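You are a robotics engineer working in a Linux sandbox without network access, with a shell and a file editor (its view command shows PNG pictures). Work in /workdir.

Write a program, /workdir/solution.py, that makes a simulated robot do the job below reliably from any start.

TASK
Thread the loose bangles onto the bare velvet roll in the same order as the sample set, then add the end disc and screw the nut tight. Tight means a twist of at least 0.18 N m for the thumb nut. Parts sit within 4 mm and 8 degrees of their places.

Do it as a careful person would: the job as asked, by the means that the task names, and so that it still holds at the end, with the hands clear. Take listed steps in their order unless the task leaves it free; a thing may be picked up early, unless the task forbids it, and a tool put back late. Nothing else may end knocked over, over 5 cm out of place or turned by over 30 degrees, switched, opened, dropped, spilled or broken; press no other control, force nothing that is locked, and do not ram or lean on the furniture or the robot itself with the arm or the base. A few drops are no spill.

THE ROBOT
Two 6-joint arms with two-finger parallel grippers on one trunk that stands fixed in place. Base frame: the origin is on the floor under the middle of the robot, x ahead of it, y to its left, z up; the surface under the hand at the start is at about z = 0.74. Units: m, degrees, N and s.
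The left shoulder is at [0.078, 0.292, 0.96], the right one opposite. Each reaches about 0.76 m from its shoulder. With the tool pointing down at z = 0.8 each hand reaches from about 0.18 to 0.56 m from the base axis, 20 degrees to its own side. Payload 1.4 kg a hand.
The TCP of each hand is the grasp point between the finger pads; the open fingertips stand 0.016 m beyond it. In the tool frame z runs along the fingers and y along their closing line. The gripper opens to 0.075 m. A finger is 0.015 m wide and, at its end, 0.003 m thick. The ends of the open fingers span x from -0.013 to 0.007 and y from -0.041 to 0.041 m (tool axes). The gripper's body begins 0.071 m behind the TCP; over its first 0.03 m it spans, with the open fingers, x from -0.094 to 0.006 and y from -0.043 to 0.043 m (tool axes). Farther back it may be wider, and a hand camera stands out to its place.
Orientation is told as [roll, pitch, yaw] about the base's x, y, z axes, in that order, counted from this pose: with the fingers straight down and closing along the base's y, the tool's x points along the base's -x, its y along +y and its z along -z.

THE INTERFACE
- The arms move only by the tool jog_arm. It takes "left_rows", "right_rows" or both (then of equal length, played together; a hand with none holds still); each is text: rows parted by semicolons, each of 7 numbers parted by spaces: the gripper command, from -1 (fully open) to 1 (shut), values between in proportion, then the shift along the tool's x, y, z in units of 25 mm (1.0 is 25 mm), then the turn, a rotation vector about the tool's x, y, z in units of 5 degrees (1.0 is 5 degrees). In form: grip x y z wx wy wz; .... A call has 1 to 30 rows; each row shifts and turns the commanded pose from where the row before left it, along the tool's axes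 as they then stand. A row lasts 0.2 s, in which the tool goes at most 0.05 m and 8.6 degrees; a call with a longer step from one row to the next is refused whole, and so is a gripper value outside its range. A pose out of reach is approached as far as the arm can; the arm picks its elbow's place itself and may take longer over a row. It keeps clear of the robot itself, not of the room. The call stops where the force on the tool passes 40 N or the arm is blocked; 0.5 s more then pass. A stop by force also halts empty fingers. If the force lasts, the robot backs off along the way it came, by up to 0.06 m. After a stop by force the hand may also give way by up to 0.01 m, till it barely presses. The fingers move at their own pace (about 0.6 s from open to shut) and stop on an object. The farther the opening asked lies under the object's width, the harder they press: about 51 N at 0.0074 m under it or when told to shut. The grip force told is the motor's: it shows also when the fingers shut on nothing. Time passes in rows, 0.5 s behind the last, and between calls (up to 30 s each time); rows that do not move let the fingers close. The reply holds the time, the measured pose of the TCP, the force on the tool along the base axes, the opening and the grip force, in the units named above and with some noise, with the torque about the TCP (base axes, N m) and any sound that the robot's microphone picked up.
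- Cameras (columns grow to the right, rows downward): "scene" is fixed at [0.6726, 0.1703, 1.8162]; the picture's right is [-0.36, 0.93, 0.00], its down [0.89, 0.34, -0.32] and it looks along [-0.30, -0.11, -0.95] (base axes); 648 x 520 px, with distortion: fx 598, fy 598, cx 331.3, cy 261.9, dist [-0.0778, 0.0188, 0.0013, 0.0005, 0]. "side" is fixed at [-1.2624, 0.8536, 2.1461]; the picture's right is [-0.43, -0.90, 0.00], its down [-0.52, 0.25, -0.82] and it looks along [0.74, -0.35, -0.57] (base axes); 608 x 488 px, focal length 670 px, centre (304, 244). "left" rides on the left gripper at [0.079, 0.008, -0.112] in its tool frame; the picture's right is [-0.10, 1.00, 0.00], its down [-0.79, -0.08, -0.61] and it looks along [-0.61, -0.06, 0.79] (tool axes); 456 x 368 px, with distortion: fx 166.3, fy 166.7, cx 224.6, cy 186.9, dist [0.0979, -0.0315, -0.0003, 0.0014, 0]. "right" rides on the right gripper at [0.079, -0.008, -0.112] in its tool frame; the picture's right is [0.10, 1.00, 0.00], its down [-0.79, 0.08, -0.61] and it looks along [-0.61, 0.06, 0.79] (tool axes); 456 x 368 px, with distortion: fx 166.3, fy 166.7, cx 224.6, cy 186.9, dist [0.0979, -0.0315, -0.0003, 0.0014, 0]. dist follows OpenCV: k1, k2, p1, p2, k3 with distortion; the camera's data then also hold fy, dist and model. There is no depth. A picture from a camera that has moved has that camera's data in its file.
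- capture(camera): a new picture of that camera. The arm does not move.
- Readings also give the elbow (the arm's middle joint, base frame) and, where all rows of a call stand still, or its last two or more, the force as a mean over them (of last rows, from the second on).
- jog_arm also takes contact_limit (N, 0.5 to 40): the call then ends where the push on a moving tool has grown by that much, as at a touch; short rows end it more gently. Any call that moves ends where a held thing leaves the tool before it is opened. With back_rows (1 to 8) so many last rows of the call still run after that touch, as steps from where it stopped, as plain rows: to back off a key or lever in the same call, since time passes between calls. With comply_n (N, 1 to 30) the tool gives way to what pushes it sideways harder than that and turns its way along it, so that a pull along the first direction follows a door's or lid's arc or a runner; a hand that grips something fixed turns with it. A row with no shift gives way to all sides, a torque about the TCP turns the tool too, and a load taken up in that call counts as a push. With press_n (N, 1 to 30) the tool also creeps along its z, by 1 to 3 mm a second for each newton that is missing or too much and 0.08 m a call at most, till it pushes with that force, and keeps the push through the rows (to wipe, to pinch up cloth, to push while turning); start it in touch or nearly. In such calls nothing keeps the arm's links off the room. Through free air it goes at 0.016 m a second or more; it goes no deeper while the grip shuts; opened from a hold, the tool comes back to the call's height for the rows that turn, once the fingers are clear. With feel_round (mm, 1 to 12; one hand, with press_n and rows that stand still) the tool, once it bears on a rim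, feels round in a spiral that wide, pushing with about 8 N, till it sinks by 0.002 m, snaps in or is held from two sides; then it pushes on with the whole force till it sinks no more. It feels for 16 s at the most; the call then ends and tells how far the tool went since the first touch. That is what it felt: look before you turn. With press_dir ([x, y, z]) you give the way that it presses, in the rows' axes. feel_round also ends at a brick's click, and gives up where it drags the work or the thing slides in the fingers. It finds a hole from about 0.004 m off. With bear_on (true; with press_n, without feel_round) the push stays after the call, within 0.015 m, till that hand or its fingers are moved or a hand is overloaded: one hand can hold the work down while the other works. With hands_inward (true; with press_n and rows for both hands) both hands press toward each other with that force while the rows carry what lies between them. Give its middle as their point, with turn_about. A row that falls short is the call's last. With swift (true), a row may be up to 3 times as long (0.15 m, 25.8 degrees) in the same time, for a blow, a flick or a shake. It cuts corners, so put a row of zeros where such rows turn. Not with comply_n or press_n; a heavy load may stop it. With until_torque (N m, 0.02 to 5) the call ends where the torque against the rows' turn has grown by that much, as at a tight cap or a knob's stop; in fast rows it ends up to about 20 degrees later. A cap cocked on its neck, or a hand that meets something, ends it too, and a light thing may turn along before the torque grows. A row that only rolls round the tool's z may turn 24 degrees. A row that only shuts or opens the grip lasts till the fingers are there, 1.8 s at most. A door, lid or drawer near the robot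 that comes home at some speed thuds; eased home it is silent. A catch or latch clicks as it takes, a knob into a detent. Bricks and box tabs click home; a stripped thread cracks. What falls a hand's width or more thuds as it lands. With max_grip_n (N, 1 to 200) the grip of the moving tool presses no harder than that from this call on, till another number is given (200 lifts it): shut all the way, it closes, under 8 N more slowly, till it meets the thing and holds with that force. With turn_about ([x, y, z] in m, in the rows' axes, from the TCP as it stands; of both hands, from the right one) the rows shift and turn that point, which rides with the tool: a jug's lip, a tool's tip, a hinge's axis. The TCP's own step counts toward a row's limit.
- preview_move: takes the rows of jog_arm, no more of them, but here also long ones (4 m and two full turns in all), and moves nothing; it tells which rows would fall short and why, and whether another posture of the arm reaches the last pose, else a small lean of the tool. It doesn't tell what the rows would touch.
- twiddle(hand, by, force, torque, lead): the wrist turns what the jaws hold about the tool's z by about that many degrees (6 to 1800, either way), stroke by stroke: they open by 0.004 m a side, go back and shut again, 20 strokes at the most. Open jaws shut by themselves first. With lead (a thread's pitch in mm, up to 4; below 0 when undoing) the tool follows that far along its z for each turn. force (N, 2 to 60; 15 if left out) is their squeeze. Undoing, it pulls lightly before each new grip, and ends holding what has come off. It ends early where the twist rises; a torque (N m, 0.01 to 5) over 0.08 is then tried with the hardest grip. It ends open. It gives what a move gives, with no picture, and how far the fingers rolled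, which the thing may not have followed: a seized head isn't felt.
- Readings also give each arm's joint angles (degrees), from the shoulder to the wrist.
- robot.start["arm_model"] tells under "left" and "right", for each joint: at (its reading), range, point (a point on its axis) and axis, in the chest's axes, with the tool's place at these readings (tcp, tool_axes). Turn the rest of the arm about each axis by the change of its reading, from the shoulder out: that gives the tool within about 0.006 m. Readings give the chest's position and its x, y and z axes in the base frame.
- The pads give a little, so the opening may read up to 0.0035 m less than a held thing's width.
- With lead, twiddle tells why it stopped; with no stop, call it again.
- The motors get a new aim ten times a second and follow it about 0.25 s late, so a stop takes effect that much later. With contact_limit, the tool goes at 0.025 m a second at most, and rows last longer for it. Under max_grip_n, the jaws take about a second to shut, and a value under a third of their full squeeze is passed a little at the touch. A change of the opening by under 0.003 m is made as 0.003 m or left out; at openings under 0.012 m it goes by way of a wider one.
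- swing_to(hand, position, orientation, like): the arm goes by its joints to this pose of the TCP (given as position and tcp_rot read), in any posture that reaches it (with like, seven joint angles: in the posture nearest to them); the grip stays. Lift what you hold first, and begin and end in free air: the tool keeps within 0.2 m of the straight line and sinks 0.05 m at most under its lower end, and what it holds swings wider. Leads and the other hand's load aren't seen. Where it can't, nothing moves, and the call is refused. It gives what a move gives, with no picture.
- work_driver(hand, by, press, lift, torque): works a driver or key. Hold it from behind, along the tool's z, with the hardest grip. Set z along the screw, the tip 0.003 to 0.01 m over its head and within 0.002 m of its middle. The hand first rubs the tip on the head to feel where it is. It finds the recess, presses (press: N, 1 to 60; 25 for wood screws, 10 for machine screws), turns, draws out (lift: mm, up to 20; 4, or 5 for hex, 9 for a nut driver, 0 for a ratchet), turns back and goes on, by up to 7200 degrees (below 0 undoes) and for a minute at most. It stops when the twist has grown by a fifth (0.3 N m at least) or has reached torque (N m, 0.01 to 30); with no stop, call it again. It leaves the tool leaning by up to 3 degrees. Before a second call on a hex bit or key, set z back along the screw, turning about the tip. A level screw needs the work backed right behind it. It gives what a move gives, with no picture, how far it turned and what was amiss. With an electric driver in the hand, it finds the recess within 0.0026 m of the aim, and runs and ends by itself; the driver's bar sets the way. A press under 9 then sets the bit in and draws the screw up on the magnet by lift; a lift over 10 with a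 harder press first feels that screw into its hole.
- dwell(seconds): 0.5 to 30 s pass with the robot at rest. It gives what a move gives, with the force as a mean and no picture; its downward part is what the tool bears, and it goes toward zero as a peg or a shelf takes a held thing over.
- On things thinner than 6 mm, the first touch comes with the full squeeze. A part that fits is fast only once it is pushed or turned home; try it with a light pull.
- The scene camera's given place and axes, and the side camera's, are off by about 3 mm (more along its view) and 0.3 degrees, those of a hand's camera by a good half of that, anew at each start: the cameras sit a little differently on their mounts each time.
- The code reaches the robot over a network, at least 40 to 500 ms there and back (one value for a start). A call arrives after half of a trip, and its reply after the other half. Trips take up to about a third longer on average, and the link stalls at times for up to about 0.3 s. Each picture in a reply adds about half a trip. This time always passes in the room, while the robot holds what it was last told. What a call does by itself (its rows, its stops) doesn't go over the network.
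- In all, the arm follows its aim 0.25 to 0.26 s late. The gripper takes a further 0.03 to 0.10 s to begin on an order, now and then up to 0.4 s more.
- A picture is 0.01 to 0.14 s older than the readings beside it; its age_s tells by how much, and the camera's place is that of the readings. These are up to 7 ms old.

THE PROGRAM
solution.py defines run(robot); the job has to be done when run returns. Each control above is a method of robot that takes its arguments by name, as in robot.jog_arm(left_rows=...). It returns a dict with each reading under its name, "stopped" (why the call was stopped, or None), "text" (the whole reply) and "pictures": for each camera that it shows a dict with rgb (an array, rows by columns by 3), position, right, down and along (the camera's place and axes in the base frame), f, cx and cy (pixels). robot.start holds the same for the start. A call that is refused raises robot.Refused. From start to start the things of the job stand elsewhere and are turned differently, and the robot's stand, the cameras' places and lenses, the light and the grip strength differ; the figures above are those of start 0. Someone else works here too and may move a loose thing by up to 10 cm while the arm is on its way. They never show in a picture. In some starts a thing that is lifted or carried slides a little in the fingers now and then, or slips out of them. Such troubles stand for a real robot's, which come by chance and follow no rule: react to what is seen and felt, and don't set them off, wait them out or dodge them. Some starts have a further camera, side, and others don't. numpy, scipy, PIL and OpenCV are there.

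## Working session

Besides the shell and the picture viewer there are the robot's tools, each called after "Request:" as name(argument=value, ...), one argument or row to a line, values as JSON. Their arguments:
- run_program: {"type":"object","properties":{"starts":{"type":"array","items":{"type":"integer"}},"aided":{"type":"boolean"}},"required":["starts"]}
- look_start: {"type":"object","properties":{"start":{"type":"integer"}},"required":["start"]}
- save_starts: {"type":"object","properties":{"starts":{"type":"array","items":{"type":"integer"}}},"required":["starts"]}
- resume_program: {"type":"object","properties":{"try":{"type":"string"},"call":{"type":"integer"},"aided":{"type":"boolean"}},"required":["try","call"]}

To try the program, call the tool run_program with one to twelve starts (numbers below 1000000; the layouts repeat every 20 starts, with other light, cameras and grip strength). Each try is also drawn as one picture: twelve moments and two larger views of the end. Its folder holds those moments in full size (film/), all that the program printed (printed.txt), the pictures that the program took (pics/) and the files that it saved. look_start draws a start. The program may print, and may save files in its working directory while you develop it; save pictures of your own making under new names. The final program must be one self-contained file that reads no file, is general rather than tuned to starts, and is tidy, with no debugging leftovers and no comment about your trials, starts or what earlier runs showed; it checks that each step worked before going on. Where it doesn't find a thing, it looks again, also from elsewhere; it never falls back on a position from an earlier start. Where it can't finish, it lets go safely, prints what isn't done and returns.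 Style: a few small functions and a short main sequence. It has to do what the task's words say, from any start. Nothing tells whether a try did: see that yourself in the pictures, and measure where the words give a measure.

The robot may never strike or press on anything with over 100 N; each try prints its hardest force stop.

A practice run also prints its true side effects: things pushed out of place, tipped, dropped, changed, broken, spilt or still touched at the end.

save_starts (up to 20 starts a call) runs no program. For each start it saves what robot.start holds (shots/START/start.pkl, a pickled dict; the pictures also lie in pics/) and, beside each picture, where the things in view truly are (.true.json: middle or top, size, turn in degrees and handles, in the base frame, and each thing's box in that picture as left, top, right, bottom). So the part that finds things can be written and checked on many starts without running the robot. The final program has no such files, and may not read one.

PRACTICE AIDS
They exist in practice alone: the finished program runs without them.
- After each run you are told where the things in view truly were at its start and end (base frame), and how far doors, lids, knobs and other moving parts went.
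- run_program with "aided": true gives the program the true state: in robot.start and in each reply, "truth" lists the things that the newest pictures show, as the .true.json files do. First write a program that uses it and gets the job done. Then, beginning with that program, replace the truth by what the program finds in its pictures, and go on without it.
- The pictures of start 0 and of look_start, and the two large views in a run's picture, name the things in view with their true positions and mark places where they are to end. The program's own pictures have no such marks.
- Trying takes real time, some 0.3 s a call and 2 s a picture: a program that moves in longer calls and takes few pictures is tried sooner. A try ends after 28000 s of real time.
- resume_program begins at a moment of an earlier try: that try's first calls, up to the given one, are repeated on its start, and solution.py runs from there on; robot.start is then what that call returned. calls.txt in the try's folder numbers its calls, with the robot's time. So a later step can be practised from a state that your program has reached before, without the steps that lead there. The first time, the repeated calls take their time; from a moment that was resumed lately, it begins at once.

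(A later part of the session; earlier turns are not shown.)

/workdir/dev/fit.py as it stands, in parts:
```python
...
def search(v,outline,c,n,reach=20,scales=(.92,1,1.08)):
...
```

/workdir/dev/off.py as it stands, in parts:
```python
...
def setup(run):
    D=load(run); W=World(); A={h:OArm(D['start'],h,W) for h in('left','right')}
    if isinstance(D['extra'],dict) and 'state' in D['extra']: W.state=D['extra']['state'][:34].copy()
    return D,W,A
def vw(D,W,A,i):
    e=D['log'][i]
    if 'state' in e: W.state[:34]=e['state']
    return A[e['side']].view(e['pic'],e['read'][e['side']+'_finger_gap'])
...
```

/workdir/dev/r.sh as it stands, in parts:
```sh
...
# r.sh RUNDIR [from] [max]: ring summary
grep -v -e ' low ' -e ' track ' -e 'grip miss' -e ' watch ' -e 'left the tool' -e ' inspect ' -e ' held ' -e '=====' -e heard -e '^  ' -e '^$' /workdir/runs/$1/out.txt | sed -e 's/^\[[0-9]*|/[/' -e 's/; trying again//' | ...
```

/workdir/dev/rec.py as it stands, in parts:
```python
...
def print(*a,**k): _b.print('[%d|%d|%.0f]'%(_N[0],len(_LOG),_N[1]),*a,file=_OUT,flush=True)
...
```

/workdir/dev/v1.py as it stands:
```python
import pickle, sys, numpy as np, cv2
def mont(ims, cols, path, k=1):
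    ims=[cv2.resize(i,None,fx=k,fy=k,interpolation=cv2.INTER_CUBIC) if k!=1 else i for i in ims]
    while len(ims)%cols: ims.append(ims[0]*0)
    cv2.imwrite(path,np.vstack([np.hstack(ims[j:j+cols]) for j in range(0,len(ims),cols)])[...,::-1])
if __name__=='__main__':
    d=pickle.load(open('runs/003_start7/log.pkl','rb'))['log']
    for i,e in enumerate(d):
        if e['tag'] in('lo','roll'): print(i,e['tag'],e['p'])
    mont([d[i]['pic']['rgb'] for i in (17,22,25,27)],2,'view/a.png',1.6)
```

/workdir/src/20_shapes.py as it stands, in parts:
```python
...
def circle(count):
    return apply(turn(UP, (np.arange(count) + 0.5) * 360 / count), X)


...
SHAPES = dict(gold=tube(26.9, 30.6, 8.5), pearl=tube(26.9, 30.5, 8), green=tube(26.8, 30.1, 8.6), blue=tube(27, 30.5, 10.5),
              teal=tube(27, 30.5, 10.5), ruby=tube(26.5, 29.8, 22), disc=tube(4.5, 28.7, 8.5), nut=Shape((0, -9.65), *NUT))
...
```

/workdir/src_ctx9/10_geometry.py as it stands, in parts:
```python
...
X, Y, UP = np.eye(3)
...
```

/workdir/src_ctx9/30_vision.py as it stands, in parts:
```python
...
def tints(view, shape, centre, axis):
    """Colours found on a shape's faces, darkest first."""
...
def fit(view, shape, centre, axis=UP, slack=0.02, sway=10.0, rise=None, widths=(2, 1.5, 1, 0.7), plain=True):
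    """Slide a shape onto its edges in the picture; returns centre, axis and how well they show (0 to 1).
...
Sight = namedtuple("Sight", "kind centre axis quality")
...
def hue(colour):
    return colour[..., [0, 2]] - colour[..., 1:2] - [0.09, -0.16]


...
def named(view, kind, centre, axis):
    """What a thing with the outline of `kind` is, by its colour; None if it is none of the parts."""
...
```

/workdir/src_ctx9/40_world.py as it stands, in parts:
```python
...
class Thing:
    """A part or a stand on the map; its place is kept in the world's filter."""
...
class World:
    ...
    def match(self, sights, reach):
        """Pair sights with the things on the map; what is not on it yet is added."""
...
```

```bash
cd /workdir && cat > dev/s4.py <<'EOF'
import sys,glob,re
import numpy as np
for d in sorted(glob.glob('runs/%s*'%sys.argv[1])):
    s=d[-3:]+':'; 
    for l in open(d+'/out.txt'):
        m=re.match(r'\[(\d+)\|(\d+)\|(\d+)\] *(.*)',l)
        if not m: continue
        c,p,t,x=m.groups(); w=x.split()
        if not w: continue
        if w[0]=='cond': s+='\n   %s c%.0f'%(w[1],np.hypot(*map(float,re.findall(r'[-+][\d.]+',x)[:2]))) if '-v' in sys.argv else ''
        elif w[0]=='=====' and '-v' not in sys.argv: s+=' | %s@%s'%(w[1][:2],t)
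        elif w[0]=='sunk':
            T=re.search(r'TRUE\((\S+) (\S+) (\S+)\)',x); s+=' (%s,%s)'%T.groups()[:2] if T else ' drop'
        elif w[0]=='check':
            T=re.findall(r'\((\d+), (\d+)\)',x); T=[a for a in T if int(a[0])>130]; g=float(w[4]); q=float(w[9][1:])
            s+=' %s[%+.1f q%.1f]'%('%s/%s'%T[-1] if T else 'ON',g,q) if T or q>.45 or g<.1 else ' ON'
        elif w[0]=='nudge': s+=' N'+w[2][0]
        elif 'again' in x: s+=' <<%s @%s>>'%(x.split(';')[0],p)
        elif w[0] in('STOPPED','REFUSED','LEFT','Not','The'): s+=' <<%s @%s>>'%(x[:60],p)
        elif w[0]=='set': s+=' setdown'
        elif w[0]=='map' and int(t)>300: s+=' REMAP'
        elif w[0]=='tight': s+=' '+x
    print(s)
EOF
python3 dev/s4.py 031 -v
```

```text
700: <<LEFT left_rows stopped in row 2 (left hand): the held thing  @20>>
   teal c3 (+1.6,+2.7) 148/21[-0.5 q0.7] Nl ON
   gold c2 (-0.8,-2.1) 147/19[-0.3 q0.7] Nl 147/17[-0.2 q0.6] Nr ON
   gold c4 (+3.5,-0.9) 149/38[-0.2 q0.5] 149/38[+0.2 q0.7] Nr 148/32[+0.2 q0.6] Nr 147/27[+0.1 q0.6]
   pearl c2
701:
   teal c2 (+1.7,+1.1) 149/24[-0.6 q0.7] Nr 141/9[-0.5 q0.7] Nl ON <<the hand does not get to the teal part @59>> <<LEFT right_rows stopped in row 2 (right hand): the held thin @63>> setdown
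   teal c0 (-0.6,+0.8) ON <<LEFT left_rows stopped in row 2 (left hand): the held thing  @81>>
   pearl c4 (-2.2,+3.3) 147/21[-0.1 q0.7] Nl 144/13[-0.0 q0.8] Nr ON <<the green part is not in the fingers @115>> setdown
702: <<LEFT right_rows stopped in row 2 (right hand): the held thin @20>>
   green c3 (-0.7,+2.1) 147/20[-0.5 q0.8] Nr ON <<LEFT left_rows stopped in row 2 (left hand): the held thing  @42>>
   teal c3 (+0.3,-2.8) 148/18[-0.5 q0.7] Nr ON <<the pearl part is not in the fingers @68>> setdown <<the hand does not get to the pearl part @73>> <<LEFT right_rows stopped in row 2 (right hand): the held thin @77>>
   pearl c0 (+1.4,-0.0) ON setdown
704: <<LEFT left_rows stopped in row 2 (left hand): the held thing  @20>>
   blue c2 (+2.4,+1.8) 148/22[-0.6 q0.7] Nl 148/22[-0.5 q0.7] Nl 148/22[-0.5 q0.7] Nl 144/12[-0.5 q0.7] Nr ON
   gold c0 (+0.0,+0.0) ON <<LEFT left_rows stopped in row 2 (left hand): the held thing  @100>>
   teal c2 (+2.0,-1.0) 149/22[-0.5 q0.7] Nr ON setdown <<LEFT right_rows stopped in row 2 (right hand): the held thin @131>> setdown <<LEFT right_rows stopped in row 2 (right hand): the held thin @136>> setdown <<no hand can bring the teal part to the roll @137>>
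705: <<LEFT left_rows stopped in row 2 (left hand): the held thing  @20>>
   pearl c0 (+0.0,+0.0) ON
   blue c0 (+0.7,-0.7) ON <<LEFT left_rows stopped in row 2 (left hand): the held thing  @46>>
   green c4 (+3.6,-3.4) 147/27[-0.3 q0.7] Nl ON <<LEFT left_rows stopped in row 5 (left hand): the held thing  @72>>
   teal c2 (+2.2,-3.5) 149/23[-0.4 q0.7] Nr 148/19[-0.3 q0.7] Nl ON <<LEFT right_rows stopped in row 2 (right hand): the held thin @107>>
   pearl c0 (+0.0,+0.0) ON <<LEFT right_rows stopped in row 2 (right hand): the held thin @120>>
   teal c4 (+2.8,-0.2) 149/22[-0.4 q0.8] Nr
706: <<the hand does not get to the teal part @20>> <<LEFT left_rows stopped in row 2 (left hand): the held thing  @24>>
   teal c4 (+0.9,-3.5) 149/26[-0.6 q0.7] Nl 149/21[-0.5 q0.6] Nl ON <<LEFT left_rows stopped in row 2 (left hand): the held thing  @59>>
   green c3 (+1.2,+2.9) 146/17[-0.3 q0.8] Nl ON <<LEFT right_rows stopped in row 2 (right hand): the held thin @84>>
   blue c0 (+0.0,+0.0) ON <<LEFT left_rows stopped in row 2 (left hand): the held thing  @97>>
   gold c4 (-3.5,-0.9) 148/33[-0.4 q0.8] Nr
708:
   gold c2 (-0.6,-1.3) 147/18[-0.5 q0.7] Nl ON <<the hand does not get to the green part @41>> <<LEFT right_rows stopped in row 2 (right hand): the held thin @45>>
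   green c3 (+1.6,+1.2) 147/22[-0.4 q0.7] Nl 147/18[-0.4 q0.7] Nl 143/10[-0.4 q0.7] Nl ON <<LEFT left_rows stopped in row 2 (left hand): the held thing  @90>>
   green c2 (-0.3,-2.2) 147/17[-0.1 q0.7] Nl ON <<LEFT left_rows stopped in row 2 (left hand): the held thing  @111>>
   blue c0
709: <<LEFT left_rows stopped in row 2 (left hand): the held thing  @20>>
   pearl c4 (+3.1,+4.1) 147/23[-0.4 q0.7] Nl ON <<LEFT right_rows stopped in row 2 (right hand): the held thin @47>>
   gold c4 (+0.6,-4.2) 147/23[-0.4 q0.5] 147/23[-0.4 q0.5] Nr ON <<LEFT right_rows stopped in row 2 (right hand): the held thin @73>>
   green c3 (-2.0,-1.0) 148/29[-0.4 q0.7] Nl 146/17[-0.3 q0.7] Nl ON
   teal c4
711:
   green c3 (-2.4,+1.8) 148/25[-0.5 q0.7] Nl 147/25[-0.4 q0.8] Nl 147/26[-0.5 q0.8] Nr ON <<LEFT left_rows stopped in row 2 (left hand): the held thing  @63>>
   teal c3 (-1.2,-2.9) 149/22[-0.3 q0.8] Nl 148/17[-0.2 q0.8] Nr 147/17[-0.2 q0.8] Nl 147/15[-0.2 q0.8] Nr ON
712: <<LEFT left_rows stopped in row 2 (left hand): the held thing  @20>>
   pearl c0 (-0.4,-1.4) ON
   ruby c0 (+0.0,+0.0) ON[+0.1 q0.3]
   green c4 (-3.1,-2.8) 148/37[-0.6 q0.7] Nl 148/36[-0.4 q0.7] Nl 148/36[-0.4 q0.8] Nl 148/36[-0.4 q0.7] Nl 148/36[-0.4 q0.7] Nl 148/36[-0.4 q0.7] Nl 148/33[-0.4 q0.8]
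   green c0 <<LEFT left_rows stopped in row 3 (left hand): the held thing  @151>>
713: <<LEFT right_rows stopped in row 2 (right hand): the held thin @20>>
   pearl c0 (+0.9,-0.5) ON <<LEFT right_rows stopped in row 2 (right hand): the held thin @33>> <<LEFT right_rows stopped in row 4 (right hand): the held thin @33>>
   gold c0 <<LEFT right_rows stopped in row 2 (right hand): the held thin @34>> <<LEFT right_rows stopped in row 3 (right hand): the held thin @34>> <<LEFT right_rows stopped in row 1 (right hand): the held thin @34>> <<LEFT right_rows stopped in row 4 (right hand): the held thin @34>> <<LEFT right_rows stopped in row 3 (right hand): the held thin @34>> <<LEFT right_rows stopped in row 1 (right hand): the held thin @36>> (+0.0,+0.0) ON
   blue c2 (-1.2,+1.9) 148/21[-0.5 q0.7] Nr 148/22[-0.3 q0.7] Nr 148/19[-0.4 q0.6] Nr ON
   gold c2 (+1.2,-1.9) 147/21[-0.5 q0.7] Nr ON
716: <<LEFT right_rows stopped in row 2 (right hand): the held thin @20>>
   gold c2 (-2.2,+0.2) 148/30[-0.6 q0.7] Nl ON <<LEFT left_rows stopped in row 2 (left hand): the held thing  @48>>
   green c4 (+3.8,+1.7) 147/22[-0.4 q0.7] Nr ON <<LEFT right_rows stopped in row 2 (right hand): the held thin @75>>
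   teal c2 (-1.9,-1.2) 149/25[-0.4 q0.7] Nl ON <<LEFT right_rows stopped in row 2 (right hand): the held thin @100>>
   green c2 (+0.3,-1.4) 147/18[-0.3 q0.8] Nr
```

```bash
cd /workdir && for s in 712 711 713; do echo "== $s"; grep -E "check|nudge|crest|spread" runs/031_start$s/out.txt | sed -e 's/^\[[0-9]*|/[/' -e 's/T1[0-9][0-9]\//T/g' -e 's/ [-+][01],/ /g' | grep -v "q0.[123]. \[" | cut -c1-230 | head -26; done
```

```text
== 712
[57|386] check green q0.68 gain -0.56 caught z147 tilt 34 q0.68 [(148, 37)]
[57|386] nudge 17.619 left 175.694 16.0 34.194
[58|403] crest r15.6 z165.5 q0.68/0.78 (-4.8 +0.6 +145.6) tilt 36/-172 T(-7.0 -1.0 +148.0) 37 
[59|411] crest r15.9 z165.8 q0.70/0.73 (-4.5 +0.5 +146.0) tilt 35/-172 T(-7.0 -1.0 +148.0) 37 m3(-0.4 +0.2 +1.4)
[71|445] spread 10.3,169T37 12.0,168T37 13.6,166T37 15.1,165T36 +2,18.0,164T34 +2,19.5,163T34 20.6,160T33 +2,21.9,159T36 +2,23.5,156T36 +2,25.5,154T36 26.5,150T36 26.6,136T36 ([0.468, 0.082], 0)
[72|458] check green q0.68 gain -0.40 caught z145 tilt 32 q0.74 [(148, 36)]
[72|458] nudge 17.618 left 175.649 16.0 31.517
[73|470] crest r16.3 z163.7 q0.69/0.79 (-4.5 +0.3 +144.3) tilt 34/-172 T(-7.0 -1.0 +148.0) 36 m3(-0.7 -0.3 +0.1)
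[74|472] crest r16.1 z165.6 q0.73/0.74 (-4.5 +0.4 +145.9) tilt 35/-173 T(-7.0 -1.0 +148.0) 36 m1(+0.3 +0.4 -0.6)
[86|502] spread 13.1,170T36 14.6,170T36 15.3,166T36 16.6,166T36 18.2,163T36 19.6,163T36 21.7,160T36 22.9,157T36 24.0,152T36 25.2,149T36 27.3,148T36 +2,27.9,139T36 ([0.468, 0.082], 0)
[87|515] check green q0.68 gain -0.39 caught z145 tilt 31 q0.75 [(148, 36)]
[87|515] nudge 17.595 left 174.169 16.0 30.627
[88|526] crest r16.3 z163.7 q0.68/0.77 (-4.6 +0.1 +144.4) tilt 34/-172 T(-7.0 -1.0 +148.0) 36 m1(+0.7 -0.1 +1.6)
[89|531] crest r16.3 z165.0 q0.72/0.73 (-4.4 +0.4 +145.6) tilt 34/-173 T(-7.0 -1.0 +148.0) 36 m2(+0.0 +0.1 +0.1)
[101|563] spread 10.7,168T36 11.9,166T36 13.8,165T36 16.1,164T32 17.6,163T30 19.1,163T29 21.4,160T28 22.6,157T28 22.9,153T30 25.2,150T30 26.9,148T30 26.9,136T36 ([0.468, 0.081], 0)
[102|576] check green q0.71 gain -0.40 caught z145 tilt 31 q0.74 [(148, 36)]
[102|576] nudge 17.595 left 174.162 16.0 30.632
[103|587] crest r16.4 z163.9 q0.68/0.78 (-4.5 +0.7 +144.6) tilt 34/-173 T(-7.0 +0.0 +148.0) 36 m2(+0.8 -0.1 -1.1)
[104|597] crest r16.5 z165.5 q0.76/0.76 (-4.3 +0.4 +146.1) tilt 34/-174 T(-7.0 +0.0 +148.0) 36 m4(+0.6 -0.3 +1.1)
[116|626] spread 11.9,171T36 14.0,170T36 14.7,167T36 16.7,165T36 +2,19.1,163T34 +2,20.6,163T34 21.7,160T34 22.3,157T34 23.8,156T34 25.3,150T34 26.8,149T34 27.2,140T34 ([0.468, 0.081], 0)
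[117|639] check green q0.69 gain -0.39 caught z145 tilt 31 q0.74 [(148, 36)]
[117|639] nudge 17.588 left 173.763 16.0 30.973
[118|651] crest r16.3 z163.9 q0.68/0.78 (-4.5 +0.4 +144.4) tilt 34/-173 T(-7.0 +0.0 +148.0) 36 m1(+0.8 -0.3 +0.3)
[119|656] crest r16.2 z165.4 q0.73/0.74 (-4.5 +0.4 +145.8) tilt 35/-174 T(-7.0 +0.0 +148.0) 36 m2(+0.3 +0.5 +1.2)
[131|688] spread 12.6,172T36 15.1,170T36 16.5,168T36 17.9,166T36 19.0,164T36 20.3,164T36 22.3,161T36 23.6,158T36 25.8,154T36 27.1,152T36 +2,29.0,152T36 27.9,139T36 ([0.468, 0.081], 0)
[132|701] check green q0.70 gain -0.40 caught z145 tilt 31 q0.74 [(148, 36)]
== 711
[29|216] check green q0.74 gain -0.52 caught z146 tilt 24 q0.68 [(148, 25)]
[29|216] nudge 17.706 left 173.826 20.0 24.371
[30|234] crest r23.9 z160.0 q0.70/0.75 (-0.1 +0.8 +144.5) tilt 24/-166 T(-3.0 +0.0 +148.0) 25 
[31|237] crest r23.9 z161.5 q0.76/0.74 (-0.1 +0.3 +146.2) tilt 24/-169 T(-3.0 +0.0 +148.0) 25 m1(+0.0 +0.7 -0.1)
[38|260] spread 18.3,166T25 19.9,164T25 21.7,161T25 23.5,156T25 24.8,152T17 26.6,149T24 26.3,141T24 ([0.384, -0.068], 0)
[39|285] check green q0.69 gain -0.43 caught z145 tilt 21 q0.79 [(147, 25)]
[39|285] nudge 17.695 left 178.601 20.0 20.654
[40|307] crest r24.4 z160.2 q0.71/0.68 (+0.2 +0.8 +145.2) tilt 23/-175 T(-3.0 +0.0 +147.0) 25 m3(-0.6 -0.5 +0.5)
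[41|319] crest r24.6 z161.3 q0.75/0.72 (+0.4 +1.2 +146.2) tilt 23/-175 T(-3.0 +0.0 +147.0) 25 m5(+0.7 +0.3 +0.3)
[47|347] spread 21.2,168T25 23.3,165T25 23.8,157T25 24.7,152T25 26.9,150T25 27.2,141T25 ([0.384, -0.068], 0)
[48|372] check green q0.67 gain -0.45 caught z145 tilt 23 q0.78 [(147, 26)]
[48|372] nudge 17.672 right 0.102 8.0 23.331
[49|383] crest r22.8 z161.6 q0.79/0.67 (-0.7 -1.4 +145.9) tilt 25/-175 T(-3.0 +0.0 +147.0) 26 m6(-0.6 -0.5 +1.6)
[50|390] crest r22.5 z160.3 q0.74/0.75 (-0.8 -1.8 +144.4) tilt 25/-178 T(-3.0 +0.0 +147.0) 26 m3(-0.4 +0.0 -0.3)
[58|413] spread 16.8,164T26 17.1,158T26 18.6,158T24 20.7,157T23 24.2,154T19 25.6,154T18 26.5,153T17 +3,27.0,140 ([0.384, -0.068], 0)
[76|533] check teal q0.72 gain -0.34 caught z147 tilt 22 q0.75 [(149, 22)]
[76|533] nudge 17.69 left 177.823 20.0 21.623
[77|547] crest r24.3 z163.5 q0.78/0.72 (+0.3 +0.4 +148.0) tilt 22/-167 T(-3.0 -1.0 +149.0) 22 
[78|553] crest r24.4 z163.5 q0.78/0.68 (+0.4 +0.4 +148.1) tilt 22/-166 T(-3.0 -1.0 +149.0) 22 m2(+0.1 +0.4 -0.7)
[85|571] spread 19.7,167T22 21.4,163T22 23.7,161T21 +2,25.5,159T19 +3,27.6,153T18 +3,29.3,149T18 +3,30.4,138T17 ([0.384, -0.068], 0)
[86|596] check teal q0.66 gain -0.20 caught z147 tilt 17 q0.75 [(148, 17)]
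[86|596] nudge 17.791 right 2.6 8.0 17.059
[87|606] crest r25.9 z155.5 q0.69/0.72 (+0.2 -1.2 +142.5) tilt 16/169 T(-2.0 +0.0 +148.0) 17 m1(+0.0 +0.6 -1.7)
[88|618] crest r26.0 z153.6 q0.63/0.79 (+0.5 -0.5 +140.6) tilt 16/171 T(-2.0 +0.0 +148.0) 17 m5(-0.1 +0.8 +0.8)
[93|632] spread 23.3,157T17 25.6,152T16 26.7,150T16 28.7,148T16 29.6,138T17 ([0.384, -0.068], 0)
[94|644] check teal q0.66 gain -0.18 caught z145 tilt 15 q0.78 [(147, 17)]
== 713
[55|371] check blue q0.68 gain -0.48 caught z147 tilt 20 q0.65 [(148, 21)]
[55|371] nudge 17.896 right 1.623 8.0 19.701
[56|386] crest r22.7 z157.8 q0.68/0.74 (-1.3 +1.0 +142.9) tilt 21/145 T(-2.0 +2.0 +148.0) 21 
[57|391] crest r23.0 z155.5 q0.64/0.77 (-0.9 +1.1 +140.7) tilt 20/144 T(-2.0 +2.0 +148.0) 21 m2(+0.6 -0.2 -1.1)
[64|412] spread 19.5,157T21 21.3,156T21 23.5,155T21 24.7,151T21 25.9,149T21 +2,27.5,145T21 27.7,136T21 ([0.423, -0.085], 0)
[65|438] check blue q0.70 gain -0.32 caught z146 tilt 18 q0.66 [(148, 22)]
[65|438] nudge 17.833 right 6.63 8.0 17.712
[66|461] crest r22.1 z157.6 q0.69/0.77 (-1.3 +1.9 +142.5) tilt 21/143 T(-2.0 +2.0 +148.0) 22 m2(+0.2 -0.0 -0.1)
[67|466] crest r22.2 z160.6 q0.77/0.74 (-1.2 +2.0 +145.5) tilt 21/142 T(-2.0 +2.0 +148.0) 22 m2(-0.9 -0.1 +0.9)
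[75|487] spread 18.8,165T22 20.8,162T22 23.2,160T21 25.3,158T20 26.8,155T20 +2,28.5,149T19 30.0,148T19 +2,30.0,139T19 ([0.423, -0.085], 0)
[76|513] check blue q0.69 gain -0.36 caught z146 tilt 15 q0.61 [(148, 19)]
[76|513] nudge 18.029 right 3.964 8.0 15.244
[77|536] crest r23.6 z155.7 q0.67/0.75 (-0.8 +1.4 +142.5) tilt 17/131 T(-1.0 +2.0 +148.0) 19 m1(+0.1 -0.1 -0.1)
[78|541] crest r23.4 z154.9 q0.60/0.78 (-0.4 +1.7 +141.3) tilt 18/135 T(-1.0 +2.0 +148.0) 19 m2(-0.4 +0.1 -0.7)
[85|564] spread 18.1,158T19 19.9,155T19 20.9,154T18 22.7,152T16 25.0,146T14 26.8,144T12 27.0,134 ([0.423, -0.085], 0)
[101|687] check gold q0.70 gain -0.45 caught z146 tilt 23 q0.66 [(147, 21), (36, 0)]
[101|687] nudge 17.898 right 179.189 8.0 22.897
[102|703] crest r21.8 z157.1 q0.71/0.64 (+2.2 -1.5 +142.8) tilt 21/-22 T(+2.0 -1.0 +147.0) 21 
[103|710] crest r21.4 z157.4 q0.72/0.69 (+2.9 -1.1 +143.2) tilt 21/-22 T(+2.0 -1.0 +147.0) 21 m3(-0.6 -0.4 -0.4)
[112|736] spread 16.0,158T21 17.6,158T21 19.1,158T21 20.1,157T21 21.3,156T20 22.6,154T18 23.7,153T16 -2,25.6,147 26.2,138 ([0.423, -0.085], 0)
```

```bash
cd /workdir && p(){ echo "== $1"; awk -F'[|\\]]' -v a=$2 -v b=$3 '$2>=a && $2<=b' runs/031_start$1/out.txt | grep -v -e ' low ' -e LEFT -e '^ ' | sed -e 's/^\[[0-9]*|/[/' | cut -c1-170; }; p 701 56 68; p 701 111 116; p 702 63 77; p 702 87 93; p 704 123 138; p 706 17 24; p 708 38 45
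```

```text
== 701
[56|382] inspect right teal [ 0.22  -0.287  0.758] tilt 0 teal q0.83 d (+1.7 -0.3 -1.2) tilt 0 T(+7.0 -0.6 +1.0) tilt 0 m6(+0.2 +1.2 -0.5)
[57|388] track right teal [ 0.22  -0.287  0.758] tilt 0 teal q0.83 d (+0.4 -0.4 +0.5) tilt 1 T(+7.0 -0.6 +1.0) tilt 0 m1(+2.8 +1.0 -5.9)
[58|390] track right teal [ 0.22  -0.287  0.758] tilt 0 teal q0.83 d (+0.5 +0.2 -0.1) tilt 2 T(+7.2 -0.9 +1.4) tilt 0 m1(+0.3 -1.0 -1.0)
[59|403] track right teal [ 0.22  -0.287  0.758] tilt 0 teal q0.84 d (-0.5 -0.5 -0.0) tilt 2 T(+7.5 -0.7 +1.4) tilt 0 m6(+5.8 +0.9 +2.8)
[59|403] grip miss (+6.2 +1.1 +3.0)
[59|403] the hand does not get to the teal part; trying again
[60|418] inspect right teal [ 0.221 -0.287  0.759] tilt 0 teal q0.81 d (-0.9 +0.4 -0.5) tilt 1 T(+7.6 -0.8 +1.9) tilt 0 
[61|425] track right teal [ 0.221 -0.287  0.759] tilt 0 teal q0.79 d (-0.0 -0.6 -0.3) tilt 1 T(+7.6 -0.8 +1.9) tilt 0 m1(-0.3 -0.1 -7.5)
[62|427] track right teal [ 0.221 -0.287  0.759] tilt 0 teal q0.78 d (+0.1 -0.2 +0.2) tilt 2 T(+7.6 -1.2 +1.6) tilt 0 m1(-1.9 -0.8 -1.8)
[63|432] track right teal [ 0.221 -0.287  0.759] tilt 0 teal q0.80 d (+0.5 +0.3 -0.6) tilt 1 T(+7.7 -1.4 +1.7) tilt 0 m2(+0.5 -0.2 +2.2)
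[63|432] grip miss (+0.2 -0.1 +2.4)
[64|438] held teal q0.79 in(+0.5 +0.5 +12.0) L-9.7/-2 g58.1 T(+7.4 -0.8 +2.8) tilt 0
[64|438] set down teal right [ 0.364 -0.069  0.757] -9.738
[64|485] RENEW left [ 4. -4.  2.] [ 0.2 -0.5 -0.1] 0.9 s None
[65|489] inspect left teal [ 0.364 -0.065  0.757] tilt 0 teal q0.79 d (+1.0 +0.7 -1.5) tilt 2 T(+6.9 -1.1 -0.4) tilt 0 m3(+1.9 +1.1 +3.5)
[66|495] track left teal [ 0.364 -0.065  0.757] tilt 0 teal q0.73 d (-1.1 -0.8 -0.0) tilt 1 T(+6.9 -1.1 -0.4) tilt 0 m1(+0.6 -0.9 +1.1)
[67|497] track left teal [ 0.363 -0.066  0.757] tilt 0 teal q0.72 d (-0.3 -0.6 -0.2) tilt 1 T(+6.2 -1.7 -0.5) tilt 0 m1(+0.7 -0.8 -1.2)
[68|504] track left teal [ 0.363 -0.066  0.756] tilt 0 teal q0.72 d (-0.2 -0.1 -0.2) tilt 1 T(+6.0 -2.1 -0.6) tilt 0 m3(+1.0 -0.4 +0.9)
[68|504] grip miss (+0.6 -1.0 +0.9)
== 701
[111|763] inspect left green [0.448 0.419 0.742] tilt 0 green q0.77 d (+0.3 +0.2 -0.5) tilt 1 T(+8.5 -3.0 -2.6) tilt 0 m1(-0.2 +0.3 -0.4)
[112|769] track left green [0.448 0.419 0.742] tilt 0 green q0.77 d (+0.4 -0.4 -0.3) tilt 1 T(+8.5 -3.0 -2.6) tilt 0 m1(+1.7 -1.0 +0.1)
[113|772] track left green [0.449 0.419 0.742] tilt 0 green q0.78 d (+0.3 +0.1 -0.5) tilt 1 T(+8.7 -3.3 -2.7) tilt 0 m1(+0.9 -0.9 +0.5)
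[114|778] track left green [0.449 0.419 0.742] tilt 0 green q0.78 d (+0.1 -0.5 -0.2) tilt 1 T(+8.9 -3.3 -3.0) tilt 0 m3(+1.5 +0.5 +0.6)
[114|778] grip miss (+1.2 +1.2 +0.7)
[115|784] held green q0.29 in(+8.5 -1.6 +9.9) L37.8/-0 g58.6 T(+0.0 -9.5 +29.3) tilt 0
[115|784] the green part is not in the fingers; trying again
[115|784] set down green left [ 0.367 -0.053  0.756] 17.03
[115|800] Traceback (most recent call last):
[115|800] cpu 86 wall 1164
== 702
[63|500] inspect left pearl [0.333 0.18  0.757] tilt 8 none T(-12.2 -0.2 +1.3) tilt 0 m6(-1.5 -0.6 -1.6)
[64|524] inspect right pearl [ 0.428 -0.404  0.751] tilt 9 pearl q0.72 d (-1.7 +0.1 +2.1) tilt 9 T(-15.8 -0.7 +1.6) tilt 9 
[65|533] track right pearl [ 0.428 -0.404  0.751] tilt 9 pearl q0.70 d (-1.9 -2.2 +1.7) tilt 9 T(-15.8 -0.7 +1.6) tilt 9 m2(+0.1 -0.5 -0.4)
[66|536] track right pearl [ 0.427 -0.405  0.751] tilt 9 pearl q0.67 d (-1.0 -0.3 +0.6) tilt 9 T(-16.6 -2.3 +2.0) tilt 9 m1(-0.3 -1.4 -1.7)
[67|538] track right pearl [ 0.427 -0.406  0.751] tilt 9 pearl q0.67 d (-0.4 +0.1 -0.0) tilt 9 T(-16.9 -2.5 +2.0) tilt 9 m1(-0.0 -0.8 +1.0)
[67|538] grip miss (-0.1 -0.8 +1.1)
[68|545] held pearl q0.33 in(+5.1 +0.1 +15.1) L37.8/-3 g58.0 T(-26.3 -2.6 +31.6) tilt 9
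[68|545] the pearl part is not in the fingers; trying again
[68|547] set down pearl right [ 0.392 -0.103  0.756] 16.255
[69|579] inspect right pearl [ 0.392 -0.103  0.754] tilt 0 none T(+46.7 -282.7 -2.0) tilt 0 m3(+0.3 -0.8 -1.2)
[70|594] inspect right pearl [ 0.423 -0.409  0.749] tilt 0 pearl q0.71 d (-0.1 -0.2 -0.5) tilt 2 T(-16.8 -1.9 +3.8) tilt 0 
[71|601] track right pearl [ 0.423 -0.409  0.749] tilt 0 pearl q0.72 d (-0.3 -0.3 -2.0) tilt 1 T(-16.8 -1.9 +3.8) tilt 0 m1(-0.5 -1.2 -0.5)
[72|604] track right pearl [ 0.423 -0.409  0.747] tilt 0 pearl q0.71 d (+0.5 -0.2 -1.5) tilt 1 T(-17.1 -2.1 +2.5) tilt 0 m1(+0.4 +0.1 +0.8)
[73|619] track right pearl [ 0.423 -0.409  0.747] tilt 0 pearl q0.71 d (-0.2 -1.0 -1.3) tilt 2 T(-17.1 -2.2 +1.7) tilt 0 m6(+5.2 +0.7 +5.1)
[73|619] grip miss (+5.6 -0.2 +5.4)
[73|619] the hand does not get to the pearl part; trying again
[74|635] inspect right pearl [ 0.424 -0.41   0.747] tilt 0 pearl q0.71 d (-0.2 -0.5 +0.9) tilt 2 T(-15.9 -3.1 +2.0) tilt 0 
[75|642] track right pearl [ 0.424 -0.41   0.747] tilt 0 pearl q0.65 d (-0.5 -0.7 -0.3) tilt 2 T(-15.9 -3.1 +2.0) tilt 0 m1(+0.7 -4.6 -4.9)
[76|645] track right pearl [ 0.424 -0.41   0.746] tilt 0 pearl q0.67 d (-0.1 -0.2 -0.4) tilt 1 T(-16.1 -3.4 +1.5) tilt 0 m1(-0.2 -0.3 -0.8)
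[77|660] track right pearl [ 0.424 -0.41   0.746] tilt 0 pearl q0.66 d (-0.1 +0.2 -0.8) tilt 1 T(-16.2 -3.5 +1.2) tilt 0 m6(+3.0 -1.0 +3.4)
[77|660] grip miss (+2.7 -1.9 +3.4)
== 702
[87|738] inspect right gold [0.234 0.178 0.759] tilt 0 gold q0.56 d (+1.8 -1.2 +1.5) tilt 3 T(-11.4 -1.6 +2.8) tilt 0 
[88|746] track right gold [0.234 0.178 0.759] tilt 0 gold q0.43 d (+2.2 -4.3 +4.9) tilt 2 T(-11.4 -1.6 +2.8) tilt 0 m1(+2.0 -0.1 +2.0)
[89|749] track right gold [0.235 0.176 0.761] tilt 0 gold q0.48 d (+0.0 -1.7 +1.4) tilt 6 T(-10.2 -3.6 +5.1) tilt 0 m1(+1.0 -0.3 -0.6)
[90|752] track right gold [0.235 0.176 0.762] tilt 5 gold q0.47 d (+0.7 -2.7 +2.3) tilt 5 T(-10.2 -4.3 +5.8) tilt 0 m1(-0.1 +1.4 +1.2)
[90|752] grip miss (-1.7 +1.6 +0.2)
[91|758] held gold q0.41 in(+8.7 +0.7 +13.7) L-2.9/-3 g58.0 T(-8.3 -15.6 +33.2) tilt 0
[91|758] set down gold right [ 0.392 -0.103  0.756] -3.0
[92|791] inspect right gold [ 0.392 -0.103  0.754] tilt 0 none T(+146.6 +127.2 -2.0) tilt 0 m3(-1.3 -0.8 -1.5)
[92|801] Traceback (most recent call last):
[92|801] cpu 101 wall 1146
== 704
[123|686] inspect right teal [ 0.195 -0.223  0.759] tilt 0 teal q0.74 d (-0.2 -0.2 +0.9) tilt 2 T(-12.2 -0.7 +2.0) tilt 0 m5(-0.1 -0.7 -0.8)
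[124|693] track right teal [ 0.195 -0.223  0.759] tilt 0 teal q0.78 d (+0.4 -0.4 -0.4) tilt 1 T(-12.2 -0.7 +2.0) tilt 0 m1(+3.4 -2.6 -2.6)
[125|695] track right teal [ 0.195 -0.223  0.759] tilt 0 teal q0.74 d (+0.4 +0.1 +0.5) tilt 1 T(-12.1 -1.0 +1.9) tilt 0 m1(-0.5 -1.2 -1.7)
[126|697] track right teal [ 0.195 -0.223  0.759] tilt 0 teal q0.76 d (-0.1 -0.2 +0.1) tilt 1 T(-11.8 -1.0 +2.1) tilt 0 m1(+0.9 +0.3 -0.2)
[126|697] grip miss (+0.8 +0.7 -0.1)
[127|702] held teal q0.78 in(+0.9 +0.1 +11.9) L-19.3/-0 g56.5 T(-10.4 -0.7 +2.4) tilt 1
[127|702] set down teal right [ 0.195 -0.223  0.757] -19.352
[128|722] inspect right teal [ 0.197 -0.222  0.759] tilt 0 teal q0.77 d (+0.9 -0.1 +0.0) tilt 5 T(-13.7 -0.9 +1.8) tilt 0 m3(+3.7 -0.2 +0.0)
[129|728] track right teal [ 0.197 -0.222  0.759] tilt 0 teal q0.76 d (+0.9 -0.1 +0.8) tilt 0 T(-13.7 -0.9 +1.8) tilt 0 m1(-1.2 +0.0 +0.6)
[130|730] track right teal [ 0.198 -0.222  0.759] tilt 0 teal q0.75 d (+0.2 +0.1 -0.2) tilt 1 T(-13.2 -1.0 +2.3) tilt 0 m1(+1.7 +0.5 +0.1)
[131|732] track right teal [ 0.198 -0.222  0.759] tilt 0 teal q0.76 d (+0.1 -0.2 +0.1) tilt 1 T(-13.1 -0.9 +2.2) tilt 0 m1(+0.7 -0.2 -1.5)
[131|732] grip miss (+0.7 +0.1 -1.5)
[132|738] held teal q0.79 in(+2.7 +0.1 +8.9) L-17.6/-1 g56.7 T(-12.8 -0.8 +5.8) tilt 1
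[132|738] set down teal right [ 0.198 -0.222  0.757] -17.56
[133|759] inspect right teal [ 0.202 -0.219  0.758] tilt 0 teal q0.79 d (-0.4 -0.0 +0.5) tilt 2 T(-12.9 -0.3 +0.7) tilt 0 m3(+2.8 +0.1 +2.8)
[134|765] track right teal [ 0.202 -0.219  0.758] tilt 0 teal q0.76 d (+0.0 -1.2 +1.6) tilt 1 T(-12.9 -0.3 +0.7) tilt 0 m1(-1.5 -0.5 -2.5)
[135|767] track right teal [ 0.202 -0.22   0.759] tilt 0 teal q0.75 d (+0.3 +0.0 +0.0) tilt 0 T(-12.8 -1.2 +1.6) tilt 0 m1(+1.5 +0.5 +1.6)
[136|769] track right teal [ 0.202 -0.22   0.759] tilt 0 teal q0.74 d (-0.0 +0.1 +0.2) tilt 0 T(-12.6 -1.2 +1.7) tilt 0 m1(+0.3 -0.1 +0.1)
[136|769] grip miss (+0.3 -0.1 +0.0)
[137|774] held teal q0.78 in(+1.5 +0.2 +12.5) L-19.3/-0 g57.1 T(-11.9 -0.3 +3.0) tilt 1
[137|774] set down teal right [ 0.202 -0.22   0.757] -19.217
[137|789] no hand can bring the teal part to the roll; trying again
[138|798] inspect right teal [ 0.206 -0.22   0.759] tilt 0 teal q0.77 d (+0.0 -0.4 +0.5) tilt 2 T(-13.4 -0.6 +1.6) tilt 0 m3(+3.1 -0.9 +1.5)
[138|802] Traceback (most recent call last):
[138|802] cpu 95 wall 1113
== 706
[17|177] inspect left teal [0.358 0.367 0.746] tilt 0 teal q0.73 d (+1.3 +0.6 +0.2) tilt 2 T(-7.0 -0.8 -0.3) tilt 0 
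[18|185] track left teal [0.358 0.367 0.746] tilt 0 teal q0.73 d (-0.0 -0.2 +0.6) tilt 2 T(-7.0 -0.8 -0.3) tilt 0 m1(+4.7 +0.5 -1.8)
[19|188] track left teal [0.358 0.367 0.746] tilt 0 teal q0.74 d (-0.3 -0.1 -0.5) tilt 2 T(-7.0 -0.9 +0.0) tilt 0 m1(+3.0 +1.0 +1.7)
[20|203] track left teal [0.358 0.367 0.746] tilt 0 teal q0.75 d (-0.6 +0.2 -0.8) tilt 2 T(-7.2 -1.0 -0.3) tilt 0 m6(+10.9 -0.3 +6.9)
[20|203] grip miss (+11.1 +2.1 +7.2)
[20|203] the hand does not get to the teal part; trying again
[21|221] inspect left teal [0.358 0.368 0.745] tilt 0 teal q0.75 d (+0.1 +0.3 -0.2) tilt 1 T(-7.4 +0.1 -0.8) tilt 0 
[22|232] track left teal [0.358 0.368 0.745] tilt 0 teal q0.73 d (+0.0 -0.2 -0.2) tilt 1 T(-7.4 +0.1 -0.8) tilt 0 m2(+0.8 -0.2 -0.6)
[23|234] track left teal [0.358 0.368 0.745] tilt 0 teal q0.69 d (-0.1 +0.2 -0.1) tilt 1 T(-7.3 -0.1 -1.0) tilt 0 m1(+0.3 -0.0 -0.7)
[24|237] track left teal [0.358 0.368 0.745] tilt 0 teal q0.68 d (+1.0 -0.4 -0.0) tilt 1 T(-7.4 +0.0 -1.0) tilt 0 m1(+0.8 -0.0 -0.6)
[24|237] grip miss (+0.1 +0.4 -0.6)
== 708
[38|300] inspect left green [0.238 0.467 0.746] tilt 0 green q0.73 d (+0.6 +0.6 -0.2) tilt 0 T(+1.5 -2.0 +1.1) tilt 0 m1(+0.5 -0.2 -0.8)
[39|307] track left green [0.238 0.467 0.746] tilt 0 green q0.74 d (-0.2 +0.3 +0.2) tilt 1 T(+1.5 -2.0 +1.1) tilt 0 m1(+1.3 -1.2 -2.7)
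[40|309] track left green [0.238 0.467 0.746] tilt 0 green q0.71 d (+0.5 +0.1 -0.5) tilt 1 T(+1.4 -1.7 +1.2) tilt 0 m1(-0.3 +0.5 -0.6)
[41|322] track left green [0.239 0.467 0.746] tilt 0 green q0.62 d (+1.1 -2.2 -0.3) tilt 3 T(+0.5 +0.3 +0.9) tilt 5 m6(+7.3 +1.4 +5.4)
[41|322] grip miss (+4.1 +7.2 +4.8)
[41|322] the hand does not get to the green part; trying again
[42|343] inspect right green [ 0.305 -0.18   0.757] tilt 0 green q0.78 d (+0.9 +0.2 -0.2) tilt 1 T(-1.8 -4.8 +0.9) tilt 0 
[43|350] track right green [ 0.305 -0.18   0.757] tilt 0 green q0.77 d (+0.2 -0.6 +0.3) tilt 1 T(-1.8 -4.8 +0.9) tilt 0 m1(+2.8 -0.9 -3.7)
[44|352] track right green [ 0.305 -0.18   0.757] tilt 0 green q0.78 d (-0.2 -0.5 -0.3) tilt 1 T(-1.6 -5.2 +1.1) tilt 0 m1(+0.8 -0.1 -0.7)
[45|354] track right green [ 0.305 -0.18   0.757] tilt 0 green q0.79 d (+0.2 +0.0 -0.3) tilt 1 T(-1.7 -5.4 +0.8) tilt 0 m1(+0.2 -1.8 -0.1)
[45|354] grip miss (+0.7 -1.5 +0.1)
```

```bash
cd /workdir && cat dev/mm.py | head -30; rm -f view/*.png; python3 dev/mm.py 110 1.8 031_702:62,66,67,86,87,89,90 031_701:113,114,58 031_706:19 031_708:40
```

```text
"""mm.py half k RUN:idx,idx RUN:idx ... [-n]: crops from several runs"""
from off import *
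s=int(sys.argv[1]); k=float(sys.argv[2]); ims=[]
for a in sys.argv[3:]:
    if a[0]=='-': continue
    run,idx=a.split(':'); run=glob.glob(f'/workdir/runs/{run.replace("_","_start")}')[0].split('/')[-1]; D,W,A=setup(run)
    for i in eval('['+idx+']'):
        e=D['log'][i]; v=vw(D,W,A,i); items=[]
        for corner,sq,c,ax in e['note'].get('items',[]):
            sh=Shape(*corner); sh.squeeze=sq; items.append((sh,c,ax,''))
        cx,cy=228,165
        if items: _,c,ax,_=max(items,key=lambda t:t[1][2]); cx,cy=v.pixel(c+(.1*ax if c[2]<.76 and len(items[0][0].corner)>7 else 0)).clip(s,[456-s,368-s]).astype(int)
        box=None if s>150 else (cx-s,cx+s,cy-s,cy+s)
        im=draw(v,items if '-n' not in sys.argv else [],k,box).copy(); cv2.putText(im,run[-3:]+':'+str(i),(4,16),0,.55,(255,255,0),2); ims.append(im)
mont(ims,max(1,1700//ims[0].shape[1]),'view/a.png')
```

View /workdir/view/a.png

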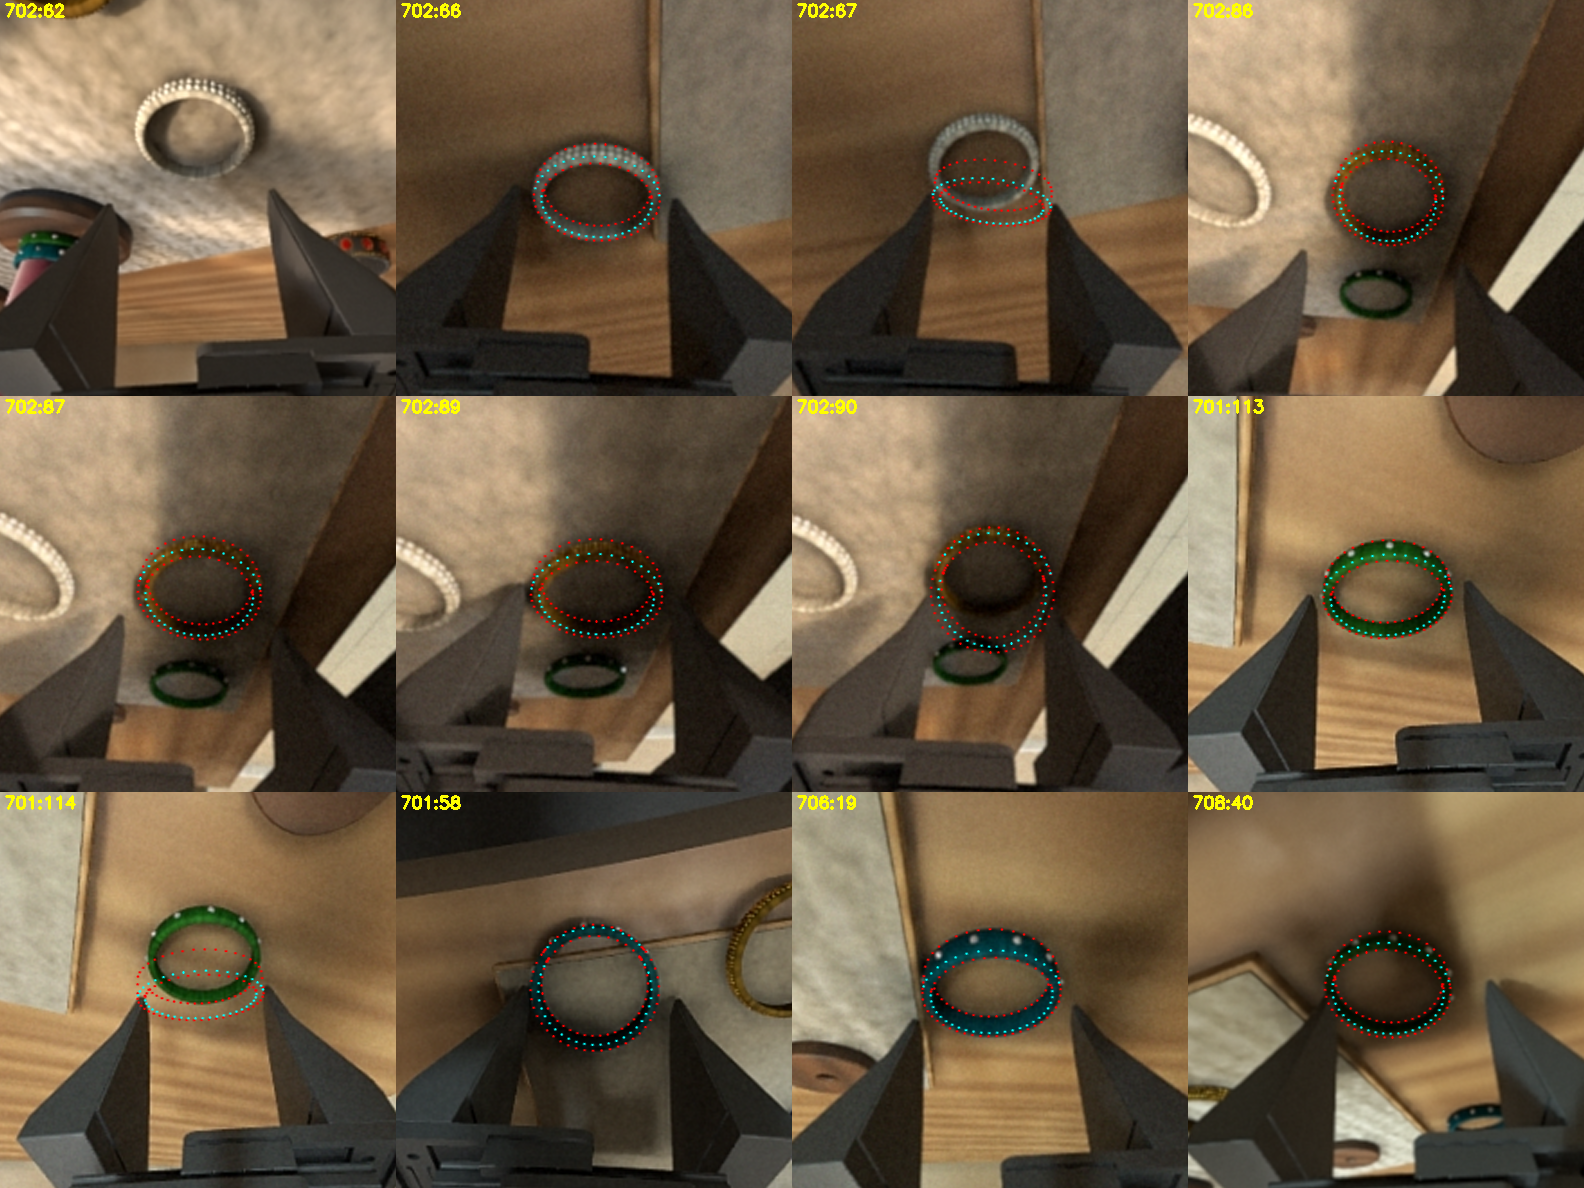

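```bash
cd /workdir && cat > dev/p1.py <<'EOF'
from off import *
def dbg(*a): pass
D,W,A=setup('031_start702')
def prep(i):
    e=D['log'][i]; W.stands={}; W.stack=e['stack']; W.state=W.state[:34]; W.cover=W.cover[:34,:34]
    for k,p in e['stands'].items(): W.stands[k]=Thing(W,Sight(k,p,UP,1)); W.state[W.stands[k].slot]=p
    return e,vw(D,W,A,i)
e,v=prep(62); c=np.array([.333,.18,.757])
for kind in('pearl','gold','ruby'):
    centre,axis,q=fit(v,SHAPES[kind],c,UP,sway=12); print(kind,centre,q,named(v,kind,centre,axis))
    colours=tints(v,SHAPES[kind],centre,axis); dark, light = np.median(colours[:len(colours) // 2 + 1], axis=0), colours[len(colours) * 3 // 4]
    ground = np.median(v.colours(centre + circle(16) * 0.045), axis=0); print((dark-ground).mean(),(light-ground).mean(),hue(dark),hue(light),hue(ground))
EOF
python3 dev/p1.py; python3 - <<'EOF'
import glob,re
import numpy as np
R=[]
for f in glob.glob('/workdir/runs/03[01]*/out.txt'):
    n=0
    for l in open(f):
        if '=====' in l: n+=1
        if '] check' in l:
            w=l.split('] ',1)[1].split(); T=re.findall(r'\((\d+), (\d+)\)',l); T=[(int(a),int(b)) for a,b in T]
            hang=any(a>130 and b>6 for a,b in T)
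            R.append((hang,float(w[9][1:]),float(w[4]),n,w[1],f[-11:-8],l.split('|')[1],T[-1:] ))
print('ON, highest q:'); [print(r) for r in sorted([r for r in R if not r[0]],key=lambda r:-r[1])[:12]]
print('ON, lowest gain:'); [print(r) for r in sorted([r for r in R if not r[0]],key=lambda r:r[2])[:10]]
print('HANG, lowest q:'); [print(r) for r in sorted([r for r in R if r[0]],key=lambda r:r[1])[:10]]
print('HANG, highest gain:'); [print(r) for r in sorted([r for r in R if r[0]],key=lambda r:-r[2])[:8]]
print(len(R),sum(r[0] for r in R))
EOF
```

```text
pearl [0.3419 0.1757 0.7457] 0.432184617152807 ruby
-0.5853947 -0.016938051 [-0.0204 -0.0155] [-0.0004 -0.007 ] [ 0.0508 -0.0513]
gold [0.3406 0.176  0.7478] 0.37303365645698977 ruby
-0.537224 0.073604904 [-0.0158 -0.0026] [ 0.02   -0.0214] [ 0.0499 -0.0573]
ruby [0.3396 0.1778 0.7446] 0.3879134725252654 ruby
-0.75925475 -0.12588215 [ 0.0004 -0.0237] [ 0.082  -0.0843] [ 0.0548 -0.052 ]
ON, highest q:
(False, 0.73, -0.42, 5, 'green', '604', '227', [])
(False, 0.65, 0.33, 11, 'gold', '614', '251', [(27, 0)])
(False, 0.62, 0.12, 10, 'teal', '614', '224', [(137, 0)])
(False, 0.62, 0.1, 10, 'teal', '614', '230', [(137, 0)])
(False, 0.62, 0.47, 11, 'gold', '614', '245', [(27, 0)])
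(False, 0.5, 0.43, 5, 'green', '607', '243', [(71, 0)])
(False, 0.48, 0.55, 3, 'pearl', '607', '217', [(49, 0)])
(False, 0.47, 0.51, 1, 'gold', '607', '43', [(27, 0)])
(False, 0.47, 0.42, 2, 'teal', '607', '129', [(38, 0)])
(False, 0.46, 0.2, 6, 'ruby', '607', '258', [(87, 0)])
(False, 0.42, 0.4, 8, 'blue', '614', '160', [(59, 0)])
(False, 0.4, -0.51, 1, 'gold', '613', '90', [])
ON, lowest gain:
(False, 0.27, -0.66, 1, 'gold', '604', '99', [])
(False, 0.29, -0.53, 1, 'gold', '601', '122', [])
(False, 0.31, -0.52, 1, 'gold', '613', '92', [])
(False, 0.26, -0.52, 1, 'gold', '613', '170', [])
(False, 0.27, -0.52, 1, 'gold', '601', '121', [])
(False, 0.4, -0.51, 1, 'gold', '613', '90', [])
(False, 0.31, -0.51, 1, 'gold', '613', '91', [])
(False, 0.22, -0.5, 1, 'gold', '604', '96', [])
(False, 0.21, -0.49, 1, 'gold', '601', '120', [])
(False, 0.23, -0.48, 1, 'gold', '613', '171', [])
HANG, lowest q:
(True, 0.26, -0.26, 1, 'gold', '604', '65', [(152, 13)])
(True, 0.27, -0.2, 1, 'gold', '604', '82', [(151, 13)])
(True, 0.27, -0.48, 1, 'gold', '604', '120', [(153, 30)])
(True, 0.38, -0.3, 1, 'gold', '604', '77', [(151, 13)])
(True, 0.46, -0.42, 1, 'gold', '604', '73', [(151, 13)])
(True, 0.46, -0.36, 1, 'gold', '604', '78', [(151, 13)])
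(True, 0.49, -0.39, 1, 'gold', '604', '72', [(151, 13)])
(True, 0.52, -0.37, 2, 'gold', '709', '56', [(147, 23)])
(True, 0.52, -0.19, 3, 'gold', '700', '89', [(149, 38)])
(True, 0.53, -0.39, 2, 'teal', '607', '58', [(149, 29)])
HANG, highest gain:
(True, 0.6, 0.19, 3, 'gold', '700', '106', [(148, 32)])
(True, 0.67, 0.17, 3, 'gold', '700', '90', [(149, 38)])
(True, 0.57, 0.12, 3, 'gold', '700', '122', [(147, 27)])
(True, 0.76, -0.02, 3, 'pearl', '701', '102', [(144, 13)])
(True, 0.77, -0.03, 3, 'pearl', '614', '77', [(146, 17)])
(True, 0.6, -0.05, 3, 'pearl', '608', '95', [(147, 49)])
(True, 0.69, -0.08, 3, 'pearl', '608', '71', [(148, 23)])
(True, 0.66, -0.08, 3, 'pearl', '608', '83', [(147, 22)])
298 197
```

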